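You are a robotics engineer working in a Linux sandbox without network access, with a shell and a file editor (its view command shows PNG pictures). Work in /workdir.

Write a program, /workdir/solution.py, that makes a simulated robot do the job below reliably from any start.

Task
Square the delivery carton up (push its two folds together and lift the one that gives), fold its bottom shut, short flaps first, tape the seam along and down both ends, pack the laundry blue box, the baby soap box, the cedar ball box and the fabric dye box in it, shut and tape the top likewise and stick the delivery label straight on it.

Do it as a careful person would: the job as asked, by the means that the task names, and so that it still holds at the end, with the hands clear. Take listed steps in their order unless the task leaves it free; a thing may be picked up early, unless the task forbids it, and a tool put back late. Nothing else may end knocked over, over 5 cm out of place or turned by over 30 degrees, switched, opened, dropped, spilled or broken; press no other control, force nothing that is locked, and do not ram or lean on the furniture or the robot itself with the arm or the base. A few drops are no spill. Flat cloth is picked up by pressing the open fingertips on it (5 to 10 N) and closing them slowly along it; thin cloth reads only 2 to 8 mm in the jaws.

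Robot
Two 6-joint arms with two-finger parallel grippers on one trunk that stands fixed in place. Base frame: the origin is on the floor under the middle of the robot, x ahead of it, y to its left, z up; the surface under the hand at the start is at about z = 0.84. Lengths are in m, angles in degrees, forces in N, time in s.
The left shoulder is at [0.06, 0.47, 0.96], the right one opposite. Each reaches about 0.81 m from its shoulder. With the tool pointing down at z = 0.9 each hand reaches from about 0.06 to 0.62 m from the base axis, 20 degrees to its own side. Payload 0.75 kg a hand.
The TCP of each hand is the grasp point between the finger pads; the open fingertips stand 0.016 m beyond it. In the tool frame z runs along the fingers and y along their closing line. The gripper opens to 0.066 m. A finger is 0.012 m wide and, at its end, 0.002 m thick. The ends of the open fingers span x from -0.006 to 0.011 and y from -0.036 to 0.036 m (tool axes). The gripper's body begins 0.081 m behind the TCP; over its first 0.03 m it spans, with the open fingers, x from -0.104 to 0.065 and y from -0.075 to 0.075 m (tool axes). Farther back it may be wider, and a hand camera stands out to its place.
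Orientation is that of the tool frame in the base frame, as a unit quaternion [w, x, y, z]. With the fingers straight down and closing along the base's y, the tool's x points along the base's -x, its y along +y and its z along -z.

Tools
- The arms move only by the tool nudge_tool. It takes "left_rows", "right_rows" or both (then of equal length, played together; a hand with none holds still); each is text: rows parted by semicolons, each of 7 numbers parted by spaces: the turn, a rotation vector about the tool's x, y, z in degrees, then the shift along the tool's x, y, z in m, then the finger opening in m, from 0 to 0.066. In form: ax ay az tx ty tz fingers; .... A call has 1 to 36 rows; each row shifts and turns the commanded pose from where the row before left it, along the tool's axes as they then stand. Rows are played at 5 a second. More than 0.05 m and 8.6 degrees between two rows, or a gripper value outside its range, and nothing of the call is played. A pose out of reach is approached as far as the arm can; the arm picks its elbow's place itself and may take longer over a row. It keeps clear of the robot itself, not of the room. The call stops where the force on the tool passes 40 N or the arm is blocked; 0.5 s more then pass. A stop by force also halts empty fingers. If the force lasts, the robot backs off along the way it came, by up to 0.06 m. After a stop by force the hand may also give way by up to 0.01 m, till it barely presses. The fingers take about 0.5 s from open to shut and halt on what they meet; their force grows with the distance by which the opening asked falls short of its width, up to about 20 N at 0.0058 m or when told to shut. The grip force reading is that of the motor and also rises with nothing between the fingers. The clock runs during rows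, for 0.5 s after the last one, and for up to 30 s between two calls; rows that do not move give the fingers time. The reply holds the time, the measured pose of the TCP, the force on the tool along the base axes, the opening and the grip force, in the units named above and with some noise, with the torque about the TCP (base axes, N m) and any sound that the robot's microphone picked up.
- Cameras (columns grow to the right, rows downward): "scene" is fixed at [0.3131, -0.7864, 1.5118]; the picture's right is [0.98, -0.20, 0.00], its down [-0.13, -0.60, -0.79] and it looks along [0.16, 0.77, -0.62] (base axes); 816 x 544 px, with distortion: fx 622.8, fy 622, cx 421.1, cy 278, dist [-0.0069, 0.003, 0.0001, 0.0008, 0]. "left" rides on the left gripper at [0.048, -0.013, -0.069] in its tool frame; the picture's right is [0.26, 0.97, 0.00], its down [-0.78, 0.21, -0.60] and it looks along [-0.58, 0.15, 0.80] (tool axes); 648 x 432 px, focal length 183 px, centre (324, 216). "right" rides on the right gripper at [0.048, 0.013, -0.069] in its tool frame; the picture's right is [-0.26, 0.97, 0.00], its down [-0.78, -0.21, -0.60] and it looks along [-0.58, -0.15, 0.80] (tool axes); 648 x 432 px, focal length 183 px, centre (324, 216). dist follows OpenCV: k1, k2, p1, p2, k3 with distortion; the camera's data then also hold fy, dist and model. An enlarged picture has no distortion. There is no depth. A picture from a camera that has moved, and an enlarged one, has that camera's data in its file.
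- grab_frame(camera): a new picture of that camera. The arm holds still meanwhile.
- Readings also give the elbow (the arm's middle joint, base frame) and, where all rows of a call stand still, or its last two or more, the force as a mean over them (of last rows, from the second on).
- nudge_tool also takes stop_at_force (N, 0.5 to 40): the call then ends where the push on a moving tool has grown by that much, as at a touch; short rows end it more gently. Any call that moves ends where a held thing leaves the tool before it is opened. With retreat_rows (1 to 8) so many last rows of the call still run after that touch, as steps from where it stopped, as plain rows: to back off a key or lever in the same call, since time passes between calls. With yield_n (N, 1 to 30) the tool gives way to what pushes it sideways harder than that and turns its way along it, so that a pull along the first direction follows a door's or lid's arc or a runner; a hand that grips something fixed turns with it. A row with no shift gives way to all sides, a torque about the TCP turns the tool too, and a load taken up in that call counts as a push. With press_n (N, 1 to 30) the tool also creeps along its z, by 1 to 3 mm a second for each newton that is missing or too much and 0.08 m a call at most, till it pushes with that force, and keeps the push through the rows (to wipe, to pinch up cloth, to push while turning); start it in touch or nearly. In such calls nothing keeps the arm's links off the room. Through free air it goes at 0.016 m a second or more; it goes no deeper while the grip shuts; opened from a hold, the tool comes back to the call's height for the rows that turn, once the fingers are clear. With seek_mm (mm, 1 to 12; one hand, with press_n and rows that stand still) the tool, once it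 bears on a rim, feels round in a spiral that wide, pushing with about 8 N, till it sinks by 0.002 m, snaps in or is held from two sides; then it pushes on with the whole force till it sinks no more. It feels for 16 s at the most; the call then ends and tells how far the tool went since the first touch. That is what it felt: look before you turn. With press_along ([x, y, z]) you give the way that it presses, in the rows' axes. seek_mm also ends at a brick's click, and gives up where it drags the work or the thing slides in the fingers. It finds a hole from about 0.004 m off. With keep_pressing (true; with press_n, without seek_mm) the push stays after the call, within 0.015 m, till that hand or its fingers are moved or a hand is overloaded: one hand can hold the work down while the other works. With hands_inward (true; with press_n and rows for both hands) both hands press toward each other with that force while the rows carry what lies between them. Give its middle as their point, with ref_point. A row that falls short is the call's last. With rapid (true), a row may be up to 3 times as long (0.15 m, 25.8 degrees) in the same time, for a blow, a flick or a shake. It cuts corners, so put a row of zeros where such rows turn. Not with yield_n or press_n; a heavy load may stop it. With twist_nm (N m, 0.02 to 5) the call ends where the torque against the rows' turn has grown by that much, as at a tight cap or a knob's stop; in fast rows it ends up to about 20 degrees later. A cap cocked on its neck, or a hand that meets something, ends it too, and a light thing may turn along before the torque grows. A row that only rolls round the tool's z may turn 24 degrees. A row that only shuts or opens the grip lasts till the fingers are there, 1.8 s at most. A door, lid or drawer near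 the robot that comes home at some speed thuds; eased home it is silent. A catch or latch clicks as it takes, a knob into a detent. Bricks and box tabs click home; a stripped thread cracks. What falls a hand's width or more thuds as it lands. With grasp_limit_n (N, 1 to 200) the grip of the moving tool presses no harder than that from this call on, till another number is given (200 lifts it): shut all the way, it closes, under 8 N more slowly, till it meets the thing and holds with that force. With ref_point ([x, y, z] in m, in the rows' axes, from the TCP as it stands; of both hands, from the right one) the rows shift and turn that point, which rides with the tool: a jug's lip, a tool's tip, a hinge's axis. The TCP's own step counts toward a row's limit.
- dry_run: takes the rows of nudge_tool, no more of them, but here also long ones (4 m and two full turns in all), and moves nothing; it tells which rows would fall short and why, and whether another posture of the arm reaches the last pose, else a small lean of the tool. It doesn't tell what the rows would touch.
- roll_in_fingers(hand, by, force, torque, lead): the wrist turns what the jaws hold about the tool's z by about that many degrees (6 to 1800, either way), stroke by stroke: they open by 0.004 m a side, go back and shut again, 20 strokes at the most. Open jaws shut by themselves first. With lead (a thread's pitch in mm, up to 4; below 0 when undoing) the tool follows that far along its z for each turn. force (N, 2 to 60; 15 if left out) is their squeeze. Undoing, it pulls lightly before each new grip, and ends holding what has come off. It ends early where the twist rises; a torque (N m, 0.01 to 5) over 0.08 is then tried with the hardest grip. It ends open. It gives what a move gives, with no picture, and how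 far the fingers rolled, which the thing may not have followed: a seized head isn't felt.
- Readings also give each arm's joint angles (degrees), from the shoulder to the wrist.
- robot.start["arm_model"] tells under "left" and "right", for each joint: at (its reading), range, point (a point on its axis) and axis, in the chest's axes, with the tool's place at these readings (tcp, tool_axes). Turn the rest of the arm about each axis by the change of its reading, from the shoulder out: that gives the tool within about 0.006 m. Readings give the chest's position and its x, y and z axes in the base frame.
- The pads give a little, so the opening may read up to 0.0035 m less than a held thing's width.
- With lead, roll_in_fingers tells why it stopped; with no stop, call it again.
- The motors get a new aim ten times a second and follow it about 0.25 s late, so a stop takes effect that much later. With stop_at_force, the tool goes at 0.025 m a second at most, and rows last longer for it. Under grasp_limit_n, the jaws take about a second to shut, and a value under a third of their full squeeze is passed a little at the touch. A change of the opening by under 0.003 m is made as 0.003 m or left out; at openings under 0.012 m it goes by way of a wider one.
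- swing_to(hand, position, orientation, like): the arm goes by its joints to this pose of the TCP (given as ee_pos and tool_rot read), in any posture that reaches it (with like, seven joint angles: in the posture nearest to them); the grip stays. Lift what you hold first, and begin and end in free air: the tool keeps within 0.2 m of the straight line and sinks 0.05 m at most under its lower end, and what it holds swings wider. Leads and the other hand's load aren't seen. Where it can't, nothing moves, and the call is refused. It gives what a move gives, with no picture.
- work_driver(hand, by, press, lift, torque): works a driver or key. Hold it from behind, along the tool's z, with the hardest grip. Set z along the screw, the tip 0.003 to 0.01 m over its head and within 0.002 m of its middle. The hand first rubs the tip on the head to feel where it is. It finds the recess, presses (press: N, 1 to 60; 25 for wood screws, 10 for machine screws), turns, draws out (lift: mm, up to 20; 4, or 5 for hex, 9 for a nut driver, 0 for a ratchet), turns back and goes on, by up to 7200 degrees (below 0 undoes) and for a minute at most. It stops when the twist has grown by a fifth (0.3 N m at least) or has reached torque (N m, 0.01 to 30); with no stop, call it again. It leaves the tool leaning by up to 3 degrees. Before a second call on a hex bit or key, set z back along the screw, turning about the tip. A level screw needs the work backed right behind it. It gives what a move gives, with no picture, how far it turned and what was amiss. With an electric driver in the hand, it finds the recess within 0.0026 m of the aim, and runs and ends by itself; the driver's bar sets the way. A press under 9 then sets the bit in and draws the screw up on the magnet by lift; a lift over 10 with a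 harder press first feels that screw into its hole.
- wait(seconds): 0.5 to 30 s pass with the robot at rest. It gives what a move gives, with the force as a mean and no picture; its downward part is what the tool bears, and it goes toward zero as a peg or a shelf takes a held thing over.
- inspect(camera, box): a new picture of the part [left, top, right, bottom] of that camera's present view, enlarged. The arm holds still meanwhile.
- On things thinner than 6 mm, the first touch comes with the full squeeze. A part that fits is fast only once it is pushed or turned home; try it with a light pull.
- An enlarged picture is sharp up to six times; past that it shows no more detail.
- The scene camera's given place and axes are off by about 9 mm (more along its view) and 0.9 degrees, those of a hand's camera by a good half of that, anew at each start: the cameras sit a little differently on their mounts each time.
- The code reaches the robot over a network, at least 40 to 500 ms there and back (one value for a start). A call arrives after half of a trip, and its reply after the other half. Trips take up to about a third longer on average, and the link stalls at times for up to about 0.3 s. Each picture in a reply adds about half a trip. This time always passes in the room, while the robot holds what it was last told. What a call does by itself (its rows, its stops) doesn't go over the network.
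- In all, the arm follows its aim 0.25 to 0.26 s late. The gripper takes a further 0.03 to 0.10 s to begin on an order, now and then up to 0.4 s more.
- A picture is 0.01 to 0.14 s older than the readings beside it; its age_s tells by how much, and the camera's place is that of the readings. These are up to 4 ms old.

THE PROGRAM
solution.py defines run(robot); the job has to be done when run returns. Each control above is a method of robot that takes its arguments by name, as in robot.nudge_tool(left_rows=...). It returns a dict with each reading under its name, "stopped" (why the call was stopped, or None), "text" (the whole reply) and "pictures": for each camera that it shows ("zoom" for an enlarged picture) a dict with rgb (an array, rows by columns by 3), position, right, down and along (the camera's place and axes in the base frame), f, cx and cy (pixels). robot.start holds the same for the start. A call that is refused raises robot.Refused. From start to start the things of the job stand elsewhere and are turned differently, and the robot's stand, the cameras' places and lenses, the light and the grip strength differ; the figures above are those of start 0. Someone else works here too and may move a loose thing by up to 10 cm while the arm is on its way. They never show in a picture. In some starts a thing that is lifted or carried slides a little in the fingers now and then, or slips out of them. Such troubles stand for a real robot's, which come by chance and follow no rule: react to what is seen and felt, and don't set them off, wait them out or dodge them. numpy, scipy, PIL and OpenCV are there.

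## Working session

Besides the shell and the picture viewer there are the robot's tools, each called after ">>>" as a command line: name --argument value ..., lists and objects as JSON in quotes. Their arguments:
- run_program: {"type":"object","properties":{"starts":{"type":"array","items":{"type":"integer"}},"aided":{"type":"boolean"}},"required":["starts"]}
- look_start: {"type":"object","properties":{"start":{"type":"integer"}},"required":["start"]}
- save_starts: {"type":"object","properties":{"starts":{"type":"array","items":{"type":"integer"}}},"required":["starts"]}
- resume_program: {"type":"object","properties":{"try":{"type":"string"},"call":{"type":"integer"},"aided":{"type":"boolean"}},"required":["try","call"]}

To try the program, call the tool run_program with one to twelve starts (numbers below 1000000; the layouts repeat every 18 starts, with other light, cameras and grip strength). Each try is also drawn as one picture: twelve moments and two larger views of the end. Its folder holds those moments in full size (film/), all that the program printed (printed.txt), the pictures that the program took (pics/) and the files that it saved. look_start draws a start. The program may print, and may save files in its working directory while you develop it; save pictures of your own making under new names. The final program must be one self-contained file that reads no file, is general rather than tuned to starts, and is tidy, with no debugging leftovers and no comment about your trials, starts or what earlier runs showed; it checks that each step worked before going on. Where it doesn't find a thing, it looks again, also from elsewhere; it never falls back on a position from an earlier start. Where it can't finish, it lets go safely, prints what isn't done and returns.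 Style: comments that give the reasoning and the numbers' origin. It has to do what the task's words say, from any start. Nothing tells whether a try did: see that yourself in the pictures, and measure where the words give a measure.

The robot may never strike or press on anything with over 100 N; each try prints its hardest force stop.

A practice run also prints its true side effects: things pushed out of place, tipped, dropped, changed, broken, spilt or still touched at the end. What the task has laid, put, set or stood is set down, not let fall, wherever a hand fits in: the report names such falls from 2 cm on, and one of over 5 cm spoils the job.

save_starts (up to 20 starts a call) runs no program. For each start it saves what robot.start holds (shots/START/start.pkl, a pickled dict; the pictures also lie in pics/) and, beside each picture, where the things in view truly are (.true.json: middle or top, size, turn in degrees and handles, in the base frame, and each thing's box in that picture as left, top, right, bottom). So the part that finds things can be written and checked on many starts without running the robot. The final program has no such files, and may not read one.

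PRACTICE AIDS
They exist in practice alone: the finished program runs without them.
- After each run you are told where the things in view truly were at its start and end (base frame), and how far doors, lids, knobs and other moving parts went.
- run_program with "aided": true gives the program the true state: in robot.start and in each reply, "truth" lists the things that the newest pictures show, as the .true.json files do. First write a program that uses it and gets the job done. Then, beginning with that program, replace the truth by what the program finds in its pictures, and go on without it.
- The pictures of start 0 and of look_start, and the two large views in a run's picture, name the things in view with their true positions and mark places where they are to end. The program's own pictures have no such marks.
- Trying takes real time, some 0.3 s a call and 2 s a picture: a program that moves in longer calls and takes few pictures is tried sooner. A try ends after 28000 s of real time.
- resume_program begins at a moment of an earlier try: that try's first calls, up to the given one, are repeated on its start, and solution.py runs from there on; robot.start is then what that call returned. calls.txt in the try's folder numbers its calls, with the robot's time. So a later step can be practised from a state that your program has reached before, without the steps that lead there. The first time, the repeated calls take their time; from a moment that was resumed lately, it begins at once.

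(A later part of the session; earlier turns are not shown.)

```bash
cd /workdir; cat src/a_geom.py src/b_arm.py
```

```text
import itertools
import math
import re

import cv2
import numpy as np
from scipy.ndimage import gaussian_filter1d, map_coordinates
from scipy.optimize import least_squares

# ---------------------------------------------------------------- geometry

X, Y, Z = np.eye(3)
EYE = np.eye(3)


class Trouble(Exception):
    """A step could not be done or did not hold."""


def vec(*values):
    return np.array(values, float)


def norm(v):
    return float(np.linalg.norm(v))


def unit(v):
    return np.asarray(v, float) / norm(v)


def sind(a):
    return math.sin(math.radians(a))


def cosd(a):
    return math.cos(math.radians(a))


def wrap(a, period=360.0):
    return (a + period / 2) % period - period / 2


def heading(v):
    return math.degrees(math.atan2(v[1], v[0]))


def turn(rotvec):
    """Rotation matrix of a rotation vector given in degrees."""
    return cv2.Rodrigues(np.radians(np.asarray(rotvec, float)))[0]


def turn_of(R):
    """Rotation vector of a matrix, in degrees."""
    s = vec(R[2, 1] - R[1, 2], R[0, 2] - R[2, 0], R[1, 0] - R[0, 1]) / 2
    c = (np.trace(R) - 1) / 2
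    if c > -0.9:
        return np.degrees(s * (math.atan2(norm(s), c) / norm(s) if norm(s) > 1e-12 else 1.0))
    return np.degrees(cv2.Rodrigues(R)[0].ravel())


def rot_z(a):
    c, s = cosd(a), sind(a)
    return np.array([[c, -s, 0], [s, c, 0], [0, 0, 1.0]])


def rot_y(a):
    c, s = cosd(a), sind(a)
    return np.array([[c, 0, s], [0, 1.0, 0], [-s, 0, c]])


def rot_x(a):
    c, s = cosd(a), sind(a)
    return np.array([[1.0, 0, 0], [0, c, -s], [0, s, c]])


def from_quat(q):
    s = norm(q[1:])
    return turn(np.asarray(q[1:]) / s * 2 * math.degrees(math.atan2(s, q[0]))) if s > 1e-9 else EYE


def to_quat(R):
    v = turn_of(R)
    a = norm(v)
    return [cosd(a / 2)] + [float(c) for c in v / max(a, 1e-9) * sind(a / 2)]


def aim(azimuth, dip, roll=0.0):
    """Tool axes with the fingers toward `azimuth`, `dip` below level; at roll 0 the jaws close level."""
    return rot_z(azimuth) @ rot_y(90 + dip) @ rot_z(roll)


def axes(z, y):
    """Tool axes with the fingers along z, closing as nearly along y as can be."""
    z = unit(z)
    y = unit(y - z * (y @ z))
    return np.column_stack([np.cross(y, z), y, z])


class Pose:
    """A place p and axes R. `a * b` chains two poses, `a(points)` maps points."""

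    def __init__(self, p=(0, 0, 0), R=EYE):
        self.p, self.R = np.asarray(p, float), R

    def __mul__(self, other):
        return Pose(self.p + self.R @ other.p, self.R @ other.R)

    def __call__(self, points):
        return np.asarray(points, float) @ self.R.T + self.p

    def __add__(self, shift):
        return Pose(self.p + shift, self.R)

    def __sub__(self, shift):
        return Pose(self.p - shift, self.R)

    def inv(self):
        return Pose(-self.R.T @ self.p, self.R.T)

    def ahead(self, distance):
        return self + self.R[:, 2] * distance

    def turned(self, rotvec, about):
        R = turn(rotvec)
        return Pose(about + R @ (self.p - about), R @ self.R)

    def toward(self, other, share):
        return Pose(self.p + (other.p - self.p) * share, self.R @ turn(turn_of(self.R.T @ other.R) * share))


CORNERS = np.array(list(itertools.product((-1, 1), repeat=3)), float)
EDGES = [(a, b) for a in range(8) for b in range(a + 1, 8) if np.abs(CORNERS[a] - CORNERS[b]).sum() == 2]


def block(centre, size, R=EYE):
    """The eight corners of a cuboid; things are modelled as arrays of these."""
    return np.asarray(centre, float) + (CORNERS * np.asarray(size) / 2) @ R.T


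def span(x, y, z):
    return block([np.mean(x), np.mean(y), np.mean(z)], [x[1] - x[0], y[1] - y[0], z[1] - z[0]])


def half_axes(blocks):
    return np.stack([blocks[:, 4] - blocks[:, 0], blocks[:, 2] - blocks[:, 0], blocks[:, 1] - blocks[:, 0]], 1) / 2


def ray_hits(origin, points, blocks, limit=np.inf):
    """Whether each ray from origin through a point meets a block within `limit` times its length."""
    if not len(blocks) or not len(points):
        return np.zeros(len(points), bool)
    E = half_axes(blocks)
    E = E / (E * E).sum(2, keepdims=True)
    start = np.einsum('bij,bj->bi', E, origin - blocks.mean(1))[:, None]
    step = (points - origin) @ E.transpose(0, 2, 1)
    step = np.where(np.abs(step) < 1e-9, 1e-9, step)
    t0, t1 = (-1 - start) / step, (1 - start) / step
    near, far = np.minimum(t0, t1).max(2), np.maximum(t0, t1).min(2)
    return ((near < far) & (far > 0) & (near < limit)).any(0)


def distances(points, blocks):
    """Signed distance of every point from every block: an array of blocks by points."""
    E = half_axes(blocks)
    half = np.linalg.norm(E, axis=2)
    d = np.abs((points[None] - blocks.mean(1)[:, None]) @ (E / half[..., None]).transpose(0, 2, 1)) - half[:, None]
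    return np.linalg.norm(np.maximum(d, 0), axis=2) + np.minimum(d.max(2), 0)
from a_geom import *
# ---------------------------------------------------------------- the arms

# Link lengths and joint ranges as robot.start["arm_model"] gives them, taken back to all joints at zero.
UPPER_ARM, FOREARM, HAND = vec(0.0595, 0, 0.3), 0.3, 0.2
JOINT_LOW, JOINT_HIGH = vec(-175, -104, 2, -175, -105, -175), vec(175, 70, 178, 175, 126, 175)
LINKS = ((rot_z, 2, 0 * X), (rot_y, 1, 0 * X), (rot_y, 1, UPPER_ARM), (rot_z, 2, 0.2 * Z), (rot_y, 1, 0.1 * Z),
         (rot_z, 2, 0.07 * Z))
# Mass (kg) and its centre for the links after the waist: typical for an arm of this build.
MASSES = ((1, 0.80, vec(0.02, 0, 0.227)), (2, 0.39, 0.105 * Z), (3, 0.27, 0.05 * Z), (4, 0.13, 0.047 * Z),
          (5, 0.60, vec(-0.015, 0, 0.045)))
# A joint rests off its command by SAG per N m of weight, and trails it by STICK plus DRAG per N m
# (degrees, fitted to the readings against the commands).
SAG = vec(0.31, 0.22, 0.12, 0.55, 0.25, 0.3)
STICK = vec(0.16, 0.50, 0.35, 0.22, 0.26, 0.19)
DRAG = vec(0, 0.10, 0.04, 0, 0, 0)
OPEN = 0.066
TIP = 0.016  # the fingertips stand this far beyond the TCP
# Beyond this distance from shoulder to wrist, the joints' friction alone reads as 40 N and stops the arm.
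REACH = 0.555


def tip(point, R):
    """The tool's pose that puts the fingertips at a point."""
    return Pose(point - R[:, 2] * TIP, R)


def finger_points(opening, steps=1):
    """Points on both fingers in tool axes: 12 mm wide at the tip, 52 mm wide and 20 mm thick at the root."""
    profile = ((TIP, 0.006, 0, 0.002), (0.006, 0.009, 0.001, 0.007), (-0.006, 0.013, 0.002, 0.012),
               (-0.02, 0.017, 0.004, 0.018), (-0.035, 0.021, 0.005, 0.024), (-0.05, 0.027, 0.007, 0.027),
               (-0.07, 0.021, 0.007, 0.027))
    rings = np.array([[(0.002 + sx * wide, sy * (opening / 2 + y), z) for y in (inner, outer) for sx in (-1, 0, 1)
                       for sy in (-1, 1)] for z, wide, inner, outer in profile])
    return np.concatenate([np.linspace(a, b, steps + 1)[1:] for a, b in zip(rings, rings[1:])] + [rings[:1]]).reshape(-1, 3)


# The finger rail, the motor, the camera block on its bracket, and the wrist (tool axes, measured in pictures).
HAND_BLOCKS = np.array([span((-0.025, 0.027), (-0.075, 0.075), (-0.097, -0.072)),
                        span((-0.038, 0.015), (-0.035, 0.035), (-0.13, -0.08)),
                        span((-0.07, -0.035), (-0.02, 0.02), (-0.132, -0.108)),
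                        span((-0.107, -0.064), (-0.023, 0.023), (-0.135, -0.09)),
                        span((-0.025, 0.025), (-0.03, 0.03), (-0.2, -0.13))])


def edge_points(blocks, step=0.018):
    points = []
    for B in blocks:
        for a, b in EDGES:
            points += list(np.linspace(B[a], B[b], 2 + int(norm(B[a] - B[b]) / step)))
    return np.unique(np.round(points, 5), axis=0)


def rod(a, b, width):
    along = unit(b - a)
    return block((a + b) / 2, (width, width, norm(b - a)), axes(along, X if abs(along[0]) < 0.9 else Y))


class Arm:
    """One arm. Poses and joint angles here are true ones; `error` is what the motors' readings lack."""

    def __init__(self, name):
        self.name = name
        self.side = 1 if name == 'left' else -1
        self.shoulder = vec(0.06, 0.47 * self.side, 0.96)
        self.signs = vec(-self.side, 1, 1, -self.side, 1, -self.side)  # the left arm's roll joints count backward
        self.error = np.zeros(6)
        self.mount = np.zeros(6)  # the hand camera's shift (mm) and turn (degrees) on its mount
        stalk = span((0.025, 0.064), (-0.013 * self.side - 0.012, -0.013 * self.side + 0.012), (-0.088, -0.064))
        self.blocks = np.concatenate([HAND_BLOCKS, [stalk]])
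        self.body = edge_points(self.blocks)
        self.load = None  # (mass, centre in tool axes) of what is carried
        self.grip = OPEN
        self.trail = np.zeros(6)  # per joint, from -1 to 1: the way it last moved
        self.trim = np.zeros(6)  # what the model of sag and friction lacks at the present place
        self.read = self.q = self.pose = self.force = self.opening = self.goal = self.q_goal = self.sent = None

    def frames(self, q):
        """Each joint's point, the axes after it and its own axis; and the tool's pose."""
        p, R, joints = self.shoulder, EYE, []
        for angle, (rot, axis, offset) in zip(q, LINKS):
            p = p + R @ offset
            R = R @ rot(angle)
            joints.append((p, R, R[:, axis]))
        return joints, Pose(p + R[:, 2] * (HAND - 0.07), R)

    def forward(self, q):
        return self.frames(q)[1]

    def stretch(self, pose):
        """Distance from shoulder to wrist; the arm is straight at 0.606 m."""
        return norm(pose.p - pose.R[:, 2] * HAND - self.shoulder)

    def postures(self, pose, margin=0.0):
        """The joint angles that give this pose, elbow up: none, one or two."""
        w = pose.p - pose.R[:, 2] * HAND - self.shoulder
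        upper = norm(UPPER_ARM)
        c = (w @ w - upper ** 2 - FOREARM ** 2) / (2 * upper * FOREARM)
        if abs(c) > 1:
            return []
        bend, crank = math.acos(c), math.atan2(UPPER_ARM[0], UPPER_ARM[2])
        lean = math.atan2(math.hypot(w[0], w[1]), w[2]) - math.atan2(FOREARM * math.sin(bend), upper + FOREARM * c)
        arm = np.degrees([math.atan2(w[1], w[0]), lean - crank, bend + crank])
        M = (rot_z(arm[0]) @ rot_y(arm[1] + arm[2])).T @ pose.R
        found = [np.r_[arm, np.degrees([math.atan2(s * M[1, 2], s * M[0, 2]),
                                        math.atan2(s * math.hypot(M[0, 2], M[1, 2]), M[2, 2]),
                                        math.atan2(s * M[2, 1], -s * M[2, 0])])] for s in (1, -1)]
        return [q for q in found if (q - self.error > JOINT_LOW + margin).all()
                and (q - self.error < JOINT_HIGH - margin).all()]

    def posture(self, pose, like):
        return min(self.postures(pose, 1.0), key=lambda q: np.abs(q - like).sum(), default=None)

    def weight(self, q):
        """The torque of gravity about each joint."""
        joints, tool = self.frames(q)
        masses = [(link, mass, joints[link][0] + joints[link][1] @ centre) for link, mass, centre in MASSES]
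        if self.load:
            masses.append((5, self.load[0], tool(self.load[1])))
        return vec(*[sum(9.81 * mass * (axis[1] * (at[0] - p[0]) - axis[0] * (at[1] - p[1]))
                         for link, mass, at in masses if link >= j) for j, (p, _, axis) in enumerate(joints)])

    def command(self, q):
        """The pose to command so that the arm truly comes to q, against its sag and friction."""
        torque = self.weight(q)
        return self.forward(q - self.error - SAG * torque + self.trail * (STICK + DRAG * np.abs(torque)) + self.trim)

    def pressing(self, pose, force):
        """The pose to aim for so that the fingertips, kept at `pose` by what they touch, push with `force`."""
        q = self.posture(pose, self.q_goal)
        if q is None:
            return pose
        at = pose.ahead(TIP).p
        return self.forward(q + SAG * vec(*[axis @ np.cross(at - p, force) for p, _, axis in self.frames(q)[0]]))

    def points(self, pose, opening=None, fingers=True):
        tips = finger_points(self.grip if opening is None else opening)
        return pose(np.concatenate([self.body, tips]) if fingers else self.body)

    def limbs(self, q):
        """Upper arm, forearm and wrist housing as blocks."""
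        joints = self.frames(q)[0]
        elbow, wrist, R = joints[2][0], joints[4][0], joints[3][1]
        return np.array([rod(self.shoulder, elbow, 0.07), rod(elbow, wrist, 0.055),
                         block(wrist + R @ vec(0, 0, -0.015), (0.075, 0.085, 0.09), R)])

    def solid(self, q, opening=None):
        """The whole arm as blocks."""
        half = (self.grip if opening is None else opening) / 2
        fingers = [span((0.002 - wide, 0.002 + wide), sorted((s * (half + inner), s * (half + outer))), z)
                   for s in (-1, 1) for wide, inner, outer, z in ((0.011, 0, 0.009, (0, TIP)),
                                                                  (0.019, 0.002, 0.02, (-0.028, 0)),
                                                                  (0.027, 0.004, 0.027, (-0.072, -0.028)))]
        return np.concatenate([self.limbs(q), self.forward(q)(np.concatenate([self.blocks, fingers]))])


class Rig:
    """Both arms, driven in true poses."""

    def __init__(self, robot):
        self.robot = robot
        self.left, self.right = self.arms = Arm('left'), Arm('right')
        self.reply = None
        self.take(robot.start)
        for arm in self.arms:
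            arm.grip = arm.opening
            self.adopt(arm)

    def take(self, reply):
        self.reply = reply
        for arm in self.arms:
            if arm.name + '_ee_pos' in reply:
                angles = reply[arm.name + '_joint angles']
                arm.read = vec(*angles[:2], *angles[3:]) * arm.signs
                arm.told = Pose(reply[arm.name + '_ee_pos'], from_quat(reply[arm.name + '_tool_rot']))
                arm.force = vec(*reply.get(arm.name + '_mean force', reply[arm.name + '_contact_force']))
                arm.opening = reply[arm.name + '_opening']
            arm.q = arm.read + arm.error
            arm.pose = arm.forward(arm.q) + (arm.told.p - arm.forward(arm.read).p)
        return reply

    def adopt(self, arm):
        """After a stop the command is not known; it is taken to be the one that holds the arm where it is."""
        arm.trail, arm.trim = np.zeros(6), np.zeros(6)
        arm.goal, arm.q_goal, arm.sent = arm.pose, arm.q, arm.command(arm.q)

    def swing(self, arm, pose, like=None):
        """Go by the joints, through free air."""
        q = arm.posture(pose, arm.q * vec(1, 1, 1, 0.5, 1, 0.5) if like is None else like)
        if q is None:
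            raise Trouble(f'the {arm.name} hand cannot reach {pose.p.round(3)}')
        arm.trail, arm.trim = np.clip((q - arm.q) / 2, -1, 1), np.zeros(6)
        sent, angles = arm.command(q), [float(a) for a in (q - arm.error) * arm.signs]
        reply = self.take(self.robot.swing_to(hand=arm.name, position=[float(c) for c in sent.p],
                                              orientation=to_quat(sent.R), like=angles[:2] + [0.0] + angles[2:]))
        arm.goal, arm.q_goal, arm.sent = pose, q, sent
        if reply['stopped']:
            self.adopt(arm)
            raise Trouble(f'the {arm.name} arm was stopped on its way: {reply["stopped"]}')

    def rows(self, arm, pose, grip):
        """The rows of nudge_tool that take an arm on to a true pose."""
        q = arm.posture(pose, arm.q_goal)
        if q is None or np.abs(q - arm.q_goal).max() > 60:
            raise Trouble(f'the {arm.name} hand cannot reach {pose.p.round(3)}')
        step = q - arm.q_goal
        arm.trail = np.clip(arm.trail + step / 0.12, -1, 1)
        arm.trim = arm.trim * math.exp(-np.abs(step).max() / 25)
        sent = arm.command(q)
        local = arm.sent.inv() * sent
        arm.goal, arm.q_goal, arm.sent, arm.grip = pose, q, sent, grip
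        spin = turn_of(local.R)
        parts = math.ceil(max(norm(local.p) / 0.048, norm(spin) / 8.3, 1e-6))
        return ['%.4f %.4f %.4f %.6f %.6f %.6f %.4f' % (*spin / parts, *turn(-spin * k / parts) @ local.p / parts, grip)
                for k in range(parts)]

    def move(self, ways, speed=0.12, spin=30.0, hold=0, **options):
        """Move each arm through its list of poses, the arms' legs in step. A number in a list sets the jaws."""
        ways = {arm: way if isinstance(way, list) else [way] for arm, way in ways.items()}
        state = {arm: (arm.goal, arm.grip) for arm in ways}
        paths = {arm: [] for arm in ways}
        for leg in range(max(map(len, ways.values()))):
            ends, count = {}, 1
            for arm, way in ways.items():
                item = way[min(leg, len(way) - 1)]
                pose, grip = state[arm]
                ends[arm] = (item if isinstance(item, tuple) else (item, grip) if isinstance(item, Pose)
                             else (pose, item))
                step = pose.inv() * ends[arm][0]
                count = max(count, math.ceil(5 * max(norm(step.p) / speed, norm(turn_of(step.R)) / spin) - 1e-6),
                            3 if ends[arm][1] != grip else 1)
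            for arm in ways:
                paths[arm] += [(state[arm][0].toward(ends[arm][0], k / count), ends[arm][1])
                               for k in range(1, count + 1)]
            state = ends
        steps = [{arm: paths[arm][k] for arm in ways} for k in range(len(paths[next(iter(ways))]))]
        steps += steps[-1:] * hold
        for _ in range(4):
            done, stop = self.play(steps, options)
            if not stop:
                return
            # A flap that slides off a finger is also told as a held thing leaving; that is no reason to end.
            if 'left the tool' not in stop or any(arm.load for arm in ways):
                break
            steps = steps[done:]
        raise Trouble(f'a move was stopped: {stop}')

    def play(self, steps, options):
        """Send the steps, 36 rows a call. Returns how many were done, and why the rest was not."""
        arms = list(steps[0])
        saved = [dict(vars(arm)) for arm in arms]
        rows, owner = {arm: [] for arm in arms}, []
        try:
            for index, step in enumerate(steps):
                some = {arm: self.rows(arm, *step[arm]) for arm in arms}
                count = max(map(len, some.values()))
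                owner += [index] * count
                for arm in arms:
                    rows[arm] += some[arm] + ['0 0 0 0 0 0 %.4f' % arm.grip] * (count - len(some[arm]))
        except Trouble:
            for arm, state in zip(arms, saved):
                vars(arm).update(state)
            raise
        for first in range(0, len(owner), 36):
            text = {arm.name + '_rows': '; '.join(rows[arm][first:first + 36]) for arm in arms}
            stop = self.take(self.robot.nudge_tool(**text, **options))['stopped']
            if stop:
                row = re.search(r'row (\d+)', stop)
                done = owner[min(first + (int(row[1]) - 1 if row else 0), len(owner) - 1)]
                for arm in arms:
                    self.adopt(arm)
                    arm.grip = steps[done][arm][1]
                return done, stop
        return len(steps), None

    def settle(self, *arms, within=0.0012, tries=3):
        """In free air: take out what the readings still lack of the goal."""
        for _ in range(tries):
            off = [arm for arm in arms if norm(arm.goal.p - arm.pose.p) > within]
            if not off:
                return
            for arm in off:
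                lack = arm.q_goal - arm.q
                lack = np.where(np.abs(lack) > 0.07, np.clip(lack, -2, 2), 0)
                onward = lack * arm.trail > 0.5 * np.abs(lack)
                arm.trim = arm.trim + np.where(onward, lack, 0)
                arm.trail = np.where(lack != 0, np.sign(lack), arm.trail)
            self.move({arm: arm.goal for arm in off})
```

```bash
cd /workdir; cat src/c_things.py src/d_ways.py src/m_close.py src/n_tape.py
```

```text
from b_arm import *
# ---------------------------------------------------------------- the things

TABLE = 0.84
CARD = 0.0035
LONG, WIDE, FLAP = 0.22, 0.15, 0.076  # the carton inside, and the length of its flaps
HINGE = (0.0505, 0.0467)  # the long and the short flaps' creases, from the middle of the walls
END, SIDE, LID = LONG / 2 + CARD, WIDE / 2 + CARD, HINGE[0] + CARD / 2  # half the shut carton's outside
BOTTOM, TOP = 0, 1
FAR, RIGHT, NEAR, LEFT = range(4)  # the walls, as the carton stands before the robot


class Carton:
    """Four walls and eight flaps. Its axes: x along the seam, z from bottom to top, from the middle of the walls.

    Walls count round from the one that starts on the table. `shear` is 2 degrees flat and 90 square;
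    a flap is at 0 in line with its wall and at 90 shut."""

    def __init__(self, pose, shear=2.0, flaps=None):
        self.pose, self.shear = pose, shear
        self.flaps = np.zeros((2, 4)) if flaps is None else np.array(flaps, float)

    def walls(self):
        """Per wall: the middle of its card, its direction, its outward normal and its length."""
        side = vec(-cosd(self.shear), sind(self.shear), 0) * WIDE
        corners = [LONG / 2 * X - side / 2, -LONG / 2 * X - side / 2, -LONG / 2 * X + side / 2, LONG / 2 * X + side / 2]
        for a, b in zip(corners, corners[1:] + corners[:1]):
            along = unit(b - a)
            out = vec(-along[1], along[0], 0)
            yield (a + b) / 2 + out * CARD / 2, along, out, norm(b - a)

    def blocks(self):
        """Per wall three blocks: the wall, its bottom flap and its top flap."""
        parts = []
        for i, (middle, along, out, length) in enumerate(self.walls()):
            parts.append(block(middle, (length, CARD, 2 * HINGE[i % 2]), np.column_stack([along, out, Z])))
            for end, up in ((BOTTOM, -Z), (TOP, Z)):
                c, s = cosd(self.flaps[end, i]), sind(self.flaps[end, i])
                parts.append(block(middle + up * HINGE[i % 2] + (up * c - out * s) * FLAP / 2,
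                                   (length - 2 * CARD, CARD, FLAP),
                                   np.column_stack([along, out * c + up * s, up * c - out * s])))
        return self.pose(np.array(parts))

    def flap(self, wall, angle):
        """The axes of an upper flap at that angle: along its crease, out to its edge, out of its outer face."""
        middle, along, out, _ = list(self.walls())[wall]
        c, s = cosd(angle), sind(angle)
        return self.pose * Pose(middle + Z * HINGE[wall % 2], np.column_stack([along, Z * c - out * s, out * c + Z * s]))

    def touch(self, wall, angle, along, radius, R, opening, face=1):
        """The tool's pose with the fingers just touching an upper flap, on its outer (1) or inner (-1) face."""
        flap = self.flap(wall, angle)
        pose = tip(flap((along, radius, 0)), R)
        points = (flap.inv() * pose)(finger_points(opening, 5))
        over = (np.abs(points[:, 0]) < (LONG, WIDE)[wall % 2] / 2 - CARD) & (np.abs(points[:, 1] - FLAP / 2) < FLAP / 2)
        return pose + flap.R[:, 2] * face * (CARD / 2 - (points[over, 2] * face).min())

    @property
    def seam(self):
        return heading(self.pose.R[:, 0])


# The tape gun's axes: x from the handle to the nose, y toward the roll, from the middle of its outline.
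ROLLER, ROLLER_RADIUS = vec(0.141, -0.0495, 0), 0.0125
ROLL, ROLL_RADIUS = vec(0.035, 0.0085, 0), 0.054
HANDLE = vec(-0.072, -0.0165, 0)  # where it is held
GUN_BLOCKS = np.array([span((-0.153, -0.02), (-0.028, -0.005), (-0.015, 0.015)),
                       span((-0.019, 0.089), (-0.046, 0.063), (-0.03, 0.03)),
                       span((0.089, 0.154), (-0.062, -0.01), (-0.03, 0.03))])
from c_things import *
# ---------------------------------------------------------------- ways through the room


def gap_to(arm, q, blocks, held=()):
    """How near the arm, and the points it holds (tool axes), come to any of the blocks."""
    joints, tool = arm.frames(q)
    elbow, wrist = joints[2][0], joints[4][0]
    near = blocks[distances(np.array([tool.p, wrist, (elbow + wrist) / 2]), blocks).min(1) < (0.35 if len(held) else 0.2)]
    if not len(near):
        return 0.06
    hand = arm.points(tool) if not len(held) else np.concatenate([arm.points(tool), tool(held)])
    # The forearm and the wrist count as a chain of balls.
    chain = np.concatenate([np.linspace(elbow, wrist, 9), np.linspace(wrist, tool.ahead(-0.13).p, 3)])
    radius = np.r_[[0.05], [0.035] * 5, [0.05] * 4, 0.04, 0.035]
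    return min(distances(hand, near).min(), (distances(chain, near) - radius).min(), 0.06)


def find_way(arm, start, end, blocks, held=(), clear=0.025):
    """Joint postures from start to end, such that the straight joint moves between them are free."""
    ends = [(q, arm.forward(q), min(clear, gap_to(arm, q, blocks, held) - 0.003)) for q in (start, end)]
    reach = vec(0.6, 0.6, 0.45, 0.2, 0.22, 0.11) * math.pi / 180  # how far a degree of each joint moves the hand

    def free(a, b):
        count = 2 + int(np.abs(a - b) @ reach / 0.02)
        for k in sorted(range(1, count), key=lambda k: -(k & -k)):
            q = a + (b - a) * k / count
            need = min([clear] + [gap + 0.15 * (np.abs(q - at) @ reach) for at, _, gap in ends])
            if gap_to(arm, q, blocks, held) < need:
                return False
        # swing_to refuses a way that strays 0.2 m from the straight line or sinks 0.05 m under its ends.
        p, r = arm.forward(a).p, arm.forward(b).p
        between = [(k, arm.forward(a + (b - a) * k).p) for k in (0.25, 0.5, 0.75)]
        return all(norm(m - p - (r - p) * k) < 0.17 and m[2] > min(p[2], r[2]) - 0.035 for k, m in between)

    if free(start, end):
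        return [end]
    # Postures drawn back and up from each end, then ever more scattered ones, are tried as stations.
    random = np.random.default_rng(0)
    trees = [[(start, [])], [(end, [])]]
    for attempt in range(400):
        side = attempt % 2
        root, path = trees[side][random.integers(len(trees[side])) if attempt > 12 else 0]
        pose = arm.forward(root)
        if attempt < 12:
            back, up = ((0.06, 0.06), (0, 0.1), (0.1, 0), (0.1, 0.15), (0, 0.22), (0.2, 0.2))[attempt // 2]
            q = arm.posture(pose.ahead(-back) + up * Z, root)
        else:
            q = arm.posture(pose + random.normal(0, 0.07, 3) + 0.05 * Z, root)
            if q is not None and attempt % 4 > 1:
                q = q + (trees[1 - side][0][0] - q) * vec(1, 0, 0, 1, 1, 1) * random.random(6)
        if q is None or len(path) > 2 or gap_to(arm, q, blocks, held) < clear or not free(root, q):
            continue
        trees[side].append((q, path + [q]))
        for other, rest in sorted(trees[1 - side], key=lambda node: len(node[1]))[:8]:
            if free(q, other):
                first, second = (path + [q], rest) if side == 0 else (rest, path + [q])
                return first + second[::-1] + [end]
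    return None


def travel(rig, arm, pose, blocks, like=None, held=()):
    """Bring the hand to a pose in free air, round the blocks and the other arm."""
    other = rig.arms[arm is rig.left]
    blocks = np.concatenate([blocks, other.solid(other.q)])
    postures = arm.postures(pose, 2.0)
    if like is not None:
        postures = sorted(postures, key=lambda q: np.abs(q - like).sum())[:1]
    for end in sorted(postures, key=lambda q: np.abs(q - arm.q).sum()):
        way = find_way(arm, arm.q, end, blocks, held)
        if way:
            for q in way:
                rig.swing(arm, arm.forward(q), q)
            return
    raise Trouble(f'the {arm.name} hand has no free way to {pose.p.round(3)}')
from d_ways import *
# ---------------------------------------------------------------- shutting an end


def easiest(arm, ways):
    """The first of these lists of poses that is within comfortable reach, or else the least stretched."""
    return min(ways, key=lambda way: max(REACH, *[arm.stretch(pose) for pose in way]))


def sweep(start, end):
    return np.linspace(start, end, 2 + int(abs(end - start) / 6))


def crease_force(bend):
    """A long crease takes about 7.5 N at 58 mm, once it is bent by 20 degrees; a short one two thirds of that."""
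    return 7.5 * min(max(bend / 20, 0), 1)


class Closing:
    """Folds the flaps of the end that faces up."""

    def fold_short_flaps(self):
        # Both flaps are pushed at once, so the forces cancel; two fingertips on each keep the open tube square.
        carton, rig = self.carton, self.rig

        def at(arm, angle):
            wall = LEFT if arm is self.left else RIGHT
            R = (aim(carton.seam - 180, np.interp(angle, (0, 90), (28, 37))) if arm is self.left
                 else aim(carton.seam, np.interp(angle, (0, 90), (12, 42))))
            pose = carton.touch(wall, angle, 0, np.interp(angle, (30, 100), (0.058, 0.05)), R, OPEN)
            return pose, -carton.flap(wall, angle).R[:, 2] * crease_force(angle) * 0.66

        for arm in (self.right, self.left):
            self.travel(arm, at(arm, -25)[0] + 0.02 * Z, OPEN)
        rig.move({arm: [arm.pressing(*at(arm, angle)) for angle in sweep(-25, 104)] for arm in rig.arms}, speed=0.08)
        self.note('short')
        self.dwell()
        rig.move({arm: [at(arm, angle)[0] for angle in sweep(100, 35)] for arm in rig.arms}, speed=0.1)
        rig.move({arm: arm.goal.ahead(-0.03) + 0.03 * Z for arm in rig.arms})
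        carton.flaps[TOP, [LEFT, RIGHT]] = 66
        self.park(self.left)

    def dwell(self):
        """Card that is held bent for ten seconds keeps six tenths of the bend."""
        self.rig.take(self.robot.wait(seconds=10))

    def crease_short_flap(self, wall):
        """Bend a short flap far into the empty carton, so that it stays shut by itself.

        The right fingers go down astride the wall and close: the forces stay within the hand."""
        carton, rig, right = self.carton, self.rig, self.right
        side = 1 if wall == LEFT else -1
        down = tip(carton.pose((side * (END - 0.006), -0.012, HINGE[1] - 0.023)), aim(carton.seam - 90, 80))
        self.travel(right, tip(down.ahead(TIP).p + 0.08 * Z, aim(carton.seam - 90, 72)), OPEN)
        rig.settle(right)
        rig.move({right: [down, 0.017]}, speed=0.06, hold=1)
        self.note('astride')
        self.dwell()
        rig.move({right: [OPEN, tip(down.ahead(TIP).p + 0.08 * Z, aim(carton.seam - 90, 72))]}, speed=0.08)
        carton.flaps[TOP, wall] = 89

    def long_flap(self, arm, angle, along, begin=None):
        """Where a hand is when it has pushed its long flap to that angle; with `begin`, leaning into the push."""
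        carton = self.carton
        if arm is self.left:
            # The fingers are turned toward the flap by more than they taper, so that their tip is what touches.
            wall, R = FAR, aim(carton.seam - 204, np.interp(angle, (20, 90), (18, 31)))
            pose = carton.touch(FAR, angle, -along, 0.06, R, 0)
        else:
            wall, R = NEAR, aim(carton.seam - 90, np.interp(angle, (0, 90), (40, 55)))
            pose = carton.touch(NEAR, angle, along, np.interp(angle, (30, 90), (0.06, 0.05)), R, OPEN)
        if begin is None:
            return pose
        return arm.pressing(pose, -carton.flap(wall, angle).R[:, 2] * crease_force(angle - begin))

    def long_flap_place(self, begin):
        """How far left of the middle the long flaps are pushed: as little as the left arm's reach allows."""
        return next((along for along in (0.03, 0.045, 0.06) if self.left.stretch(
            self.long_flap(self.left, min(begin - 15, 0), along)) < REACH), 0.072)

    def fold_long_flaps(self):
        carton, rig, left, right = self.carton, self.rig, self.left, self.right
        along = self.long_flap_place(0)
        for arm, grip in ((right, OPEN), (left, 0)):
            self.travel(arm, self.long_flap(arm, -18, along) + 0.02 * Z, grip)
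        rig.move({arm: self.long_flap(arm, -18, along) for arm in rig.arms})
        rig.settle(*rig.arms)
        for a, b in ((-18, 15), (15, 45), (45, 92)):
            rig.move({arm: [self.long_flap(arm, angle, along, 0) for angle in sweep(a, b)] for arm in rig.arms}, speed=0.06)
            self.note(f'long {b}')
        self.dwell()
        rig.move({arm: [self.long_flap(arm, angle, along) for angle in sweep(85, 30)] for arm in rig.arms}, speed=0.1)
        rig.move({arm: arm.goal.ahead(-0.04) + 0.02 * Z for arm in rig.arms})
        carton.flaps[TOP] = 54, 90, 54, 90
        self.park(self.left)
from m_close import *
# ---------------------------------------------------------------- taping


def gun_at(roller, seam, lean):
    """The gun with its roller at a point, for taping toward the heading `seam`; at lean 0 its handle is upright."""
    ahead = rot_z(seam) @ X
    x, y = -cosd(lean) * Z - sind(lean) * ahead, sind(lean) * Z - cosd(lean) * ahead
    R = np.column_stack([x, y, np.cross(x, y)])
    return Pose(roller - R @ ROLLER, R)


class Taping:
    """Takes the tape gun, tapes the seam that faces up, and lays the gun down."""

    def hold_lid(self, along, dip=33):
        """The left fingers come down astride the seam and hold both long flaps shut."""
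        carton, rig, left = self.carton, self.rig, self.left

        def at(angle):
            point = carton.flap(NEAR, angle)((along, 0.056, CARD / 2))
            _, half, z = carton.pose.inv()(point)
            pose = tip(carton.pose((along, 0, z + 0.004)), aim(carton.seam - 180, dip))
            return left.pressing(pose, -Z * np.interp(angle, (52, 90), (0, 17))), min(OPEN, max(2 * half - 0.004, 0.03))

        self.travel(left, at(45)[0] + 0.025 * Z, OPEN)
        rig.settle(left)
        rig.move({left: [at(angle) for angle in sweep(50, 90)]}, speed=0.06, hold=1)

    def roller(self, x, z, facing, lean, force):
        """The right tool's pose with the roller pressing on the carton at (x, z) of its seam's plane.

        `facing` is the surface's direction: -90 the right wall, 0 the lid, 90 the left wall. The gun twists about
        the grip by 8 degrees per N m, wrist and pads together, and the arm gives by 1 mm for 0.8 N."""
        carton = self.carton
        normal = carton.pose.R @ vec(sind(facing), 0, cosd(facing))
        gun = gun_at(carton.pose((x, 0, z)) + normal * ROLLER_RADIUS, carton.seam, lean)
        grip, axis = gun(HANDLE), gun.R[:, 2]
        torque = np.cross(gun(ROLLER) - grip, normal * force) + np.cross(gun((0.02, 0, 0)) - grip, -1.7 * Z)
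        return (gun * self.gun_in_hand.inv()).turned(-8 * axis * (axis @ torque), grip) - normal * force / 800
```

```bash
cd /workdir; cat dev/h.py dev/aid.py dev/dry.py dev/mont.py; echo ------; cat solution.py; echo -----; cat runs/061_start0/solution.py
```

```text
import sys,pickle,os,json,glob,time
sys.path.insert(0,'/workdir/src')
for _m in sorted(glob.glob('/workdir/src/[a-z]_*.py')): exec('from %s import *'%os.path.basename(_m)[:-3])
np.set_printoptions(precision=3,suppress=True,linewidth=170)
def truth(rig): return {t['name'].replace('delivery ',''):t for t in rig.reply.get('truth') or []}
def show(rig,tag,*arms):
    for a in arms or rig.arms:
        print(f'{tag} n={rig.robot._n} {a.name[0]} p={a.pose.p} err={((a.pose.p-a.goal.p)*1000).round(1)} F={a.force.round(0)} op={a.opening}'.replace('  ',' '))
def tcarton(rig,tag=''):
    T=truth(rig); o=[]
    for k,t in T.items():
        if k.startswith('carton') and 'now' in t: o.append(''.join(w[0] for w in k.split()[1:])+'=%.0f'%t['now'])
    c=T.get('carton'); i=T.get('carton inside')
    print(tag,'carton',c and (c['centre'],c['yaw'],c['tilt']),'in',i and (i['top'],i['yaw']),' '.join(sorted(o)))
def tthing(rig,name,tag=''):
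    t=truth(rig).get(name); print(tag,name,t and [t.get(k) for k in('centre','yaw','tilt','handles','size')])
def pic(rig,cam='scene'): return rig.take(rig.robot.grab_frame(camera=cam))['pictures'][cam]
def zoomat(rig,P,half=80,cam='scene',ref=None):
    ref=ref or rig.scene_pic; d=np.asarray(P)-ref['position']; z=d@ref['along']
    u,v=ref['cx']+ref['f']*(d@ref['right'])/z,ref['cy']+ref['f']*(d@ref['down'])/z; H,W=ref['rgb'].shape[:2]
    u=np.clip(u,half*1.5,W-half*1.5); v=np.clip(v,half,H-half)
    return rig.take(rig.robot.inspect(camera=cam,box=[int(u-half*1.5),int(v-half),int(u+half*1.5),int(v+half)]))['pictures']['zoom']
class _P(pickle.Pickler):
    def persistent_id(s,o): return 'robot' if type(o).__name__=='Robot' else None
def save(obj,name,rig=None):
    rig=rig or getattr(obj,'rig',obj)
    _P(open(f'/workdir/dev/state/{name}.pkl','wb')).dump(obj); print('saved',name,os.path.basename(os.getcwd()),'call',rig.robot._n)
def load(robot,name):
    u=type('U',(pickle.Unpickler,),{'persistent_load':lambda s,k:robot})(open(f'/workdir/dev/state/{name}.pkl','rb')); obj=u.load()
    if robot is not None: getattr(obj,'rig',obj).take(robot.start)
    return obj
def loadpic(path):
    d=json.load(open(path.replace('.png','.json'))); d={k:(np.array(v) if isinstance(v,list) else v) for k,v in d.items()}
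    d['rgb']=cv2.imread(path)[:,:,::-1].copy(); return d
def rig0(robot):
    rig=Rig(robot); rig.scene_pic=robot.start['pictures']['scene']
    rig.left.error=vec(1.61,-.87,.7,-5.06,.1,.64); rig.right.error=vec(.57,-.93,1.17,-.99,-1.71,-1.75); rig.take(robot.start)
    for a in rig.arms: rig.adopt(a)
    return rig
def tgun(rig,tag=''):
    t=truth(rig).get('red tape gun')
    if not t: print(tag,'gun unseen'); return
    a=rig.right; P=a.pose.inv(); print(tag,'gun',t['centre'],t['yaw'],t['tilt'],'in tool: c',(P(t['centre'])*1000).round(),'h',(P(t['handles'][0])*1000).round(),'op',a.opening)
def gun_in_tool(rig):
    t=truth(rig)['red tape gun']; P=rig.right.pose.inv(); c=P(t['centre']); h=P(t['handles'][0])
    u=unit(c-h-.0165*Y); w=unit(np.cross(u,Y)); return Pose(c,np.column_stack([u,np.cross(w,u),w]))
def gun_at(p,saz,lam):
    s=rot_z(saz)@X; u=-cosd(lam)*Z-sind(lam)*s; v=-cosd(lam)*s+sind(lam)*Z; R=np.column_stack([u,v,np.cross(u,v)])
    return Pose(np.asarray(p)-R@ROLLER,R)
def tpose(rig):
    """carton frame from truth: x toward left wall, y toward back wall, z toward top; origin = middle of the walls when square"""
    T=truth(rig); F=vec(*T['carton']['centre']); I=vec(*T['carton inside']['top'])
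    h=-unit(next(vec(*t['axis']) for k,t in T.items() if k.endswith('wall') and 'axis' in t))
    w=unit((I-F)-h*(h@(I-F))); return Pose(F+w*.0768,np.column_stack([np.cross(w,h),w,h]))
def tshow(rig,tag=''):
    T=truth(rig); o=[]
    for k,t in T.items():
        if k.startswith('carton') and 'now' in t: o.append(''.join(w[0] for w in k.split()[1:])+'=%.0f'%t['now'])
    try: C=tpose(rig); s=f'C={C.p} seam={heading(C.R[:,0]):.0f} h={C.R[:,2].round(2)}'
    except Exception as e: s='?'
    print(tag,f'n={rig.robot._n}',s,' '.join(sorted(o)))
def tmodel(rig,old=None):
    T=truth(rig); F=vec(*T['carton']['centre']); C=tpose(rig)
    g=lambda k,d: T.get('carton '+k,{}).get('now',d)
    s=g('left wall',g('right wall',180-g('back wall',180-(old.shear if old else 90))))
    fl=[[g(f'{w} {e} flap',old.flaps[j][i] if old else 0) for i,w in enumerate(('front','right','back','left'))] for j,e in enumerate(('bottom','top'))]
    return Carton(Pose(F+C.R@vec(-.075*cosd(s),.00175+.075*sind(s),0),C.R),s,fl)
ROOM0=np.array([span((.29,1.1),(-.9,.9),(.7,.84)),span((-.3,.2),(-.7,.7),(.7,.833)),span((.316,.656),(.029,.249),(.84,.851)),span((.33,.467),(.043,.23),(.84,.889)),
   span((.51,.652),(.082,.202),(.84,.926)),block((.75,-.2,.96),(.02,.5,.34),rot_y(35)),span((.31,.65),(-.575,-.415),(.84,.851))])
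GUN0=np.array([span((.31,.62),(-.54,-.40),(.85,.91))])
def room(c=None,gun=True): return np.concatenate([ROOM0]+([GUN0] if gun else [])+([c.blocks()] if c else []))
WN=('front','right','back','left')
def tmodel(rig,old=None):
    T=truth(rig); old=old or getattr(rig,'tc',None)
    g=lambda k,d: T.get('carton '+k,{}).get('now',d)
    s=g('left wall',g('right wall',180-g('back wall',180-(old.shear if old else 90))))
    fl=[[g(f'{w} {e} flap',old.flaps[j][i] if old else 0) for i,w in enumerate(WN)] for j,e in enumerate(('bottom','top'))]
    c=Carton(Pose(),s,fl); M=c.blocks().mean(1); A=[];B=[];U=[];V=[]; W=list(c.walls())
    for i,w in enumerate(WN):
        for j,n in enumerate((f'carton {w} wall' if i else 'carton',f'carton {w} bottom flap',f'carton {w} top flap')):
            if n in T:
                A.append(M[3*i+j]); B.append(T[n]['centre'])
                if 'axis' in T[n]: U.append(-Z if j==0 else W[i][1]*(-1 if j==1 else 1)); V.append(T[n]['axis'])
    if len(A)<2: return old
    A,B=np.array(A),np.array(B); H=(B-B.mean(0)).T@(A-A.mean(0))+np.array(V).T@np.array(U)*.002
    u,_,vt=np.linalg.svd(H); Rr=u@np.diag([1,1,np.linalg.det(u@vt)])@vt
    c.pose=Pose(B.mean(0)-Rr@A.mean(0),Rr); c.res=np.abs(c.pose(A)-B).max(); rig.tc=c; return c
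def tpose(rig): return tmodel(rig).pose
def tshow(rig,tag=''):
    c=tmodel(rig); C=c.pose
    print(tag,f'n={rig.robot._n} C={C.p} seam={heading(C.R[:,0]):.1f} h={C.R[:,2].round(2)} sh={c.shear:.0f} B={c.flaps[0].round()} T={c.flaps[1].round()}'.replace('. ',' '),'RES%.3f'%c.res if c.res>.003 else '')
def flap_point(c,i,end,ang,r,along=0):
    m,t,o,_=list(c.walls())[i]; up=Z if end else -Z
    return c.pose(m+t*along+up*HINGE[i%2]+(up*cosd(ang)-o*sind(ang))*r+(o*cosd(ang)+up*sind(ang))*CARD/2)
def best_aim(arm,stages,azs,dips,rolls,opening=0,top=4,smax=.585):
    """stages: list of (tip point, blocks for body, blocks for fingers)"""
    out=[]; F=finger_points(opening); F=F[F[:,2]<0]
    for az,dip,roll in itertools.product(azs,dips,rolls):
        Rr=aim(az,dip,roll); P=[tip(p,Rr) for p,_,_ in stages]
        if max(arm.stretch(p) for p in P)>smax: continue
        qs=arm.postures(P[0],8)
        qs=[q for q in qs if all((lambda r: r is not None and np.abs(r-q).max()<45 and abs(r[4])>12)(arm.posture(p,q)) for p in P)]
        if not qs: continue
        gap=min(min(distances(p(arm.body),b).min(),distances(p(F),f).min()+.004) for p,(_,b,f) in zip(P,stages))
        out.append((round(float(gap),4),int(az),int(dip),int(roll),qs[0].round()))
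    out.sort(key=lambda t:-t[0]); return out[:top]
def heard(rig): return [l for l in rig.reply.get('text','').split('\n') if l.startswith(('heard','stop','pressed'))]
def canon(c,s=120):
    """relabel so that z is up and x points to azimuth ~s"""
    P,sh,F=c.pose,c.shear,c.flaps.copy()
    if P.R[2,2]<0: P=P*Pose(R=np.diag([1.,-1,-1])); sh=180-sh; F=F[::-1][:,[2,1,0,3]]
    if P.R[:,0]@(rot_z(s)@X)<0: P=P*Pose(R=np.diag([-1.,-1,1])); F=F[:,[2,3,0,1]]
    return Carton(P,sh,F)
def cshow(rig,tag=''):
    c=canon(tmodel(rig)); C=c.pose
    print(tag,f'n={rig.robot._n} C={C.p} s={heading(C.R[:,0]):.1f} tilt={math.degrees(math.acos(min(1,C.R[2,2]))):.0f} sh={c.shear:.0f} up={c.flaps[1].round()} dn={c.flaps[0].round()}'.replace('. ',' '),*heard(rig)); return c
"""truth-fed stand-in for the perception while the motions are developed"""
from h import *
MIX=[v for k,v in list(globals().items()) if k in('Closing','Taping','Squaring','Packing','Labelling','Turning')]
class Aid(*MIX):
    def __init__(s,robot,rig):
        s.robot,s.rig=robot,rig; s.left,s.right=rig.arms; s.room=ROOM0; s.extra={'gun':GUN0}; s.carton=None; s.held={}
    @property
    def real(s): return bool(s.robot.start)
    def blocks(s): return np.concatenate([s.room,*s.extra.values(),s.carton.blocks()])
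    def travel(s,arm,pose,grip=None,like=None):
        if grip is not None and grip!=arm.grip: s.rig.move({arm:float(grip)})
        travel(s.rig,arm,pose,s.blocks(),like,s.held.get(arm.name,()))
    def park(s,arm): s.travel(arm,Pose((.27,.16,1.13),aim(-65,45)) if arm is s.left else Pose((.3,-.45,1.12),aim(30,70)))
    def see_carton(s):
        if s.real or s.carton is None: pic(s.rig); s.carton=canon(tmodel(s.rig))
    def note(s,tag):
        if not s.real: return print(tag,[(round(a.stretch(a.goal),3),a.q_goal.round()) for a in s.rig.arms])
        cshow(s.rig,tag); print('      ',*['%s %s F%.0f op%.0f'%(a.name[0],((a.pose.p-a.goal.p)*1000).round(),norm(a.force),a.opening*1000) for a in s.rig.arms])
def resume(robot,name):
    o=load(robot,name)
    if isinstance(o,Rig): o=Aid(robot,o); o.carton=canon(tmodel(o.rig))
    return o
"""kinematic dry run of solution.py from a saved state: catches reach errors; prints nothing of the program unless -v"""
import sys,io,contextlib,traceback; sys.path.insert(0,'/workdir/dev')
import h; from h import *
class Robot:
    _n=0; start={}
    class Refused(Exception): pass
    def __getattr__(s,k):
        if k.startswith('__'): raise AttributeError(k)
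        def f(**kw):
            s._n+=1; return {'stopped':None,'text':'','pictures':{c:h._scene for c in('scene','left','right','zoom')},'dry':1}
        return f
h._scene=loadpic('/workdir/start0/pics/000_scene.png')
_take=Rig.take; last={}
def take(s,r):
    if 'left_ee_pos' in r: return _take(s,r)
    r=dict(r,truth=s.reply.get('truth')); s.reply=r
    for a in s.arms: a.q=a.q_goal; a.pose=a.goal; a.read=a.q-a.error; a.opening=a.grip
    last['g']=s; return r
Rig.take=take
_swing=Rig.swing
def swing(s,*a,**k): _swing(s,*a,**k); take(s,s.reply)
Rig.swing=swing
h.save=lambda *a,**k:None
h.pic=lambda *a,**k:h._scene
ns={}; buf=io.StringIO()
try:
    with contextlib.redirect_stdout(sys.stdout if '-v' in sys.argv else buf):
        exec(compile(open('/workdir/solution.py').read(),'solution.py','exec'),ns); ns['run'](Robot())
    print('dry ok')
except Exception as e:
    tb=[f for f in traceback.extract_tb(e.__traceback__)]
    print('DRY FAIL',repr(e),[(f.filename.split('/')[-1],f.lineno) for f in tb[1:]])
    if last: print([a.q.round() for a in last['g'].arms])
import sys,glob,cv2,numpy as np
# usage: mont.py run pattern[,pattern] cols width [gamma]
run=sorted(glob.glob(f'/workdir/runs/{sys.argv[1]}*'))[-1] if sys.argv[1]!='last' else sorted(glob.glob('/workdir/runs/*'),key=lambda p:int(p.split('/')[-1].split('_')[0]))[-1]
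fs=[]
for p in sys.argv[2].split(','): fs+=sorted(glob.glob(f'{run}/pics/{p}.png') or glob.glob(f'{run}/{p}'))
if sys.argv[2] in('*',): fs=[f for f in fs if '/000_' not in f]
cols=int(sys.argv[3]); w=int(sys.argv[4]); g=float(sys.argv[5]) if len(sys.argv)>5 else .75
ims=[]
for f in fs:
    im=cv2.imread(f); h=w*2//3; k=min(w/im.shape[1],h/im.shape[0]); im=cv2.resize(im,None,fx=k,fy=k,interpolation=cv2.INTER_AREA)
    im=(255*(im/255.)**g).astype(np.uint8); o=np.zeros((h,w,3),np.uint8); o[:im.shape[0],:im.shape[1]]=im[:h,:w]
    cv2.putText(o,f.split('/')[-1][:-4],(3,14),0,.45,(0,255,0),1); ims.append(o)
while len(ims)%cols: ims.append(np.zeros_like(ims[0]))
cv2.imwrite('/tmp/m.png',np.vstack([np.hstack(ims[i:i+cols]) for i in range(0,len(ims),cols)])); print(run,len(fs))
------
import sys; sys.path.insert(0,'/workdir/dev')
from aid import *
def run(robot):
    j=resume(robot,'ready'); g=j.rig; L,R=g.arms; T=j.roller
    G=j.gun_in_hand=gun_in_tool(g); j.carton=canon(tmodel(g)); C0=j.carton.pose
    def look(tag):
        c=canon(tmodel(g)); Gn=gun_in_tool(g) if 'red tape gun' in truth(g) else G; ro=c.pose.inv()((R.pose*Gn)(ROLLER))-vec(0,0,LID); d=C0.inv()*c.pose
        print(tag,'dC',(d.p*1000).round(),turn_of(d.R).round(),'roller',(ro*1000).round(),'gun',turn_of(Gn.R@G.R.T).round(),c.flaps[1,::2].round(),'st%.3f'%R.stretch(R.goal),'q5 %.0f'%R.q[4],[h[7:] for h in heard(g)])
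    g.move({R:T(-END-.015,LID-.062,-90,-48,0)},speed=.05); look('near')
    g.move({R:T(-END,LID-.062,-90,-48,5)},speed=.03); look('on')
    for z in (-.04,-.02,0): g.move({R:T(-END,LID+z,-90,-48,5)},speed=.04); look(f'wall {z}')
    for n,lam in ((-60,-28),(-30,-5),(0,18)): g.move({R:T(-END,LID,n,lam,5)},speed=.06); look(f'corner {n}')
    for x in (-.06,-.005): g.move({R:T(x,LID,0,18,5)},speed=.05); look(f'top {x}')
    g.move({L:[L.pose+.0*Z,L.pose.ahead(-.05)+.04*Z]},speed=.06); look('left off')
    j.park(L); pic(g,'left'); save(j,'half')
    for x,lam in ((.05,35),(END,55)): g.move({R:T(x,LID,0,lam,5)},speed=.05); look(f'top {x}')
    save(j,'end')
    for n,lam in ((0,68),(30,72),(60,78),(90,85)): g.move({R:T(END,LID,n,lam,3)},speed=.05); look(f'corner {n}')
    for z in (-.02,-.04,-.062): g.move({R:T(END,LID+z,90,85,3)},speed=.03); look(f'wall {z}')
    pic(g,'left'); zoomat(g,C0((0,0,0)),110)
-----
import sys; sys.path.insert(0,'/workdir/dev')
from aid import *
def run(robot):
    j=resume(robot,'stood120'); g=j.rig; L,R=g.arms
    j.fold_short_flaps(); j.see_carton(); j.note('shorts')
    for w in (RIGHT,LEFT): j.crease_short_flap(w); j.see_carton(); j.note('creased')
    j.fold_long_flaps(); j.see_carton(); j.note('longs'); save(j,'creased')
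    G=Pose((.463,-.471,.88),rot_z(4)); del j.extra['gun']
    p=G((-.052,-.0165,-.004)); RR=aim(4,90)
    j.travel(R,Pose(p+.08*Z,RR),OPEN,like=vec(0,0,90,0,90,0)); g.settle(R)
    g.move({R:Pose(p,RR)},speed=.06); g.settle(R)
    g.move({R:0.0},hold=2)
    p=p+vec(-.14,0,0)
    g.move({R:Pose(p,RR)},speed=.06); tgun(g,'slid')
    g.move({R:0.05},hold=1)
    p=p+rot_z(4)@vec(-.02,0,0)
    g.move({R:[Pose(p,RR),Pose(p-.038*Z,RR)]},speed=.05); g.settle(R)
    g.move({R:0.0},hold=3); tgun(g,'shut')
    R.load=(.35,vec(-.09,0,-.04))
    g.move({R:Pose(p+.12*Z,RR)},speed=.06)
    j.gun_in_hand=gun_in_tool(load(None,'gun1')); j.held['right']=j.gun_in_hand(edge_points(GUN_BLOCKS,.03))
    j.hold_lid(.045); j.note('held')
    j.travel(R,j.roller(-END-.04,LID-.05,-90,-45,0),like=vec(0,0,90,0,0,120)); pic(g); tgun(g,'hang'); j.note('ready'); print(R.q)
    save(j,'ready')
```

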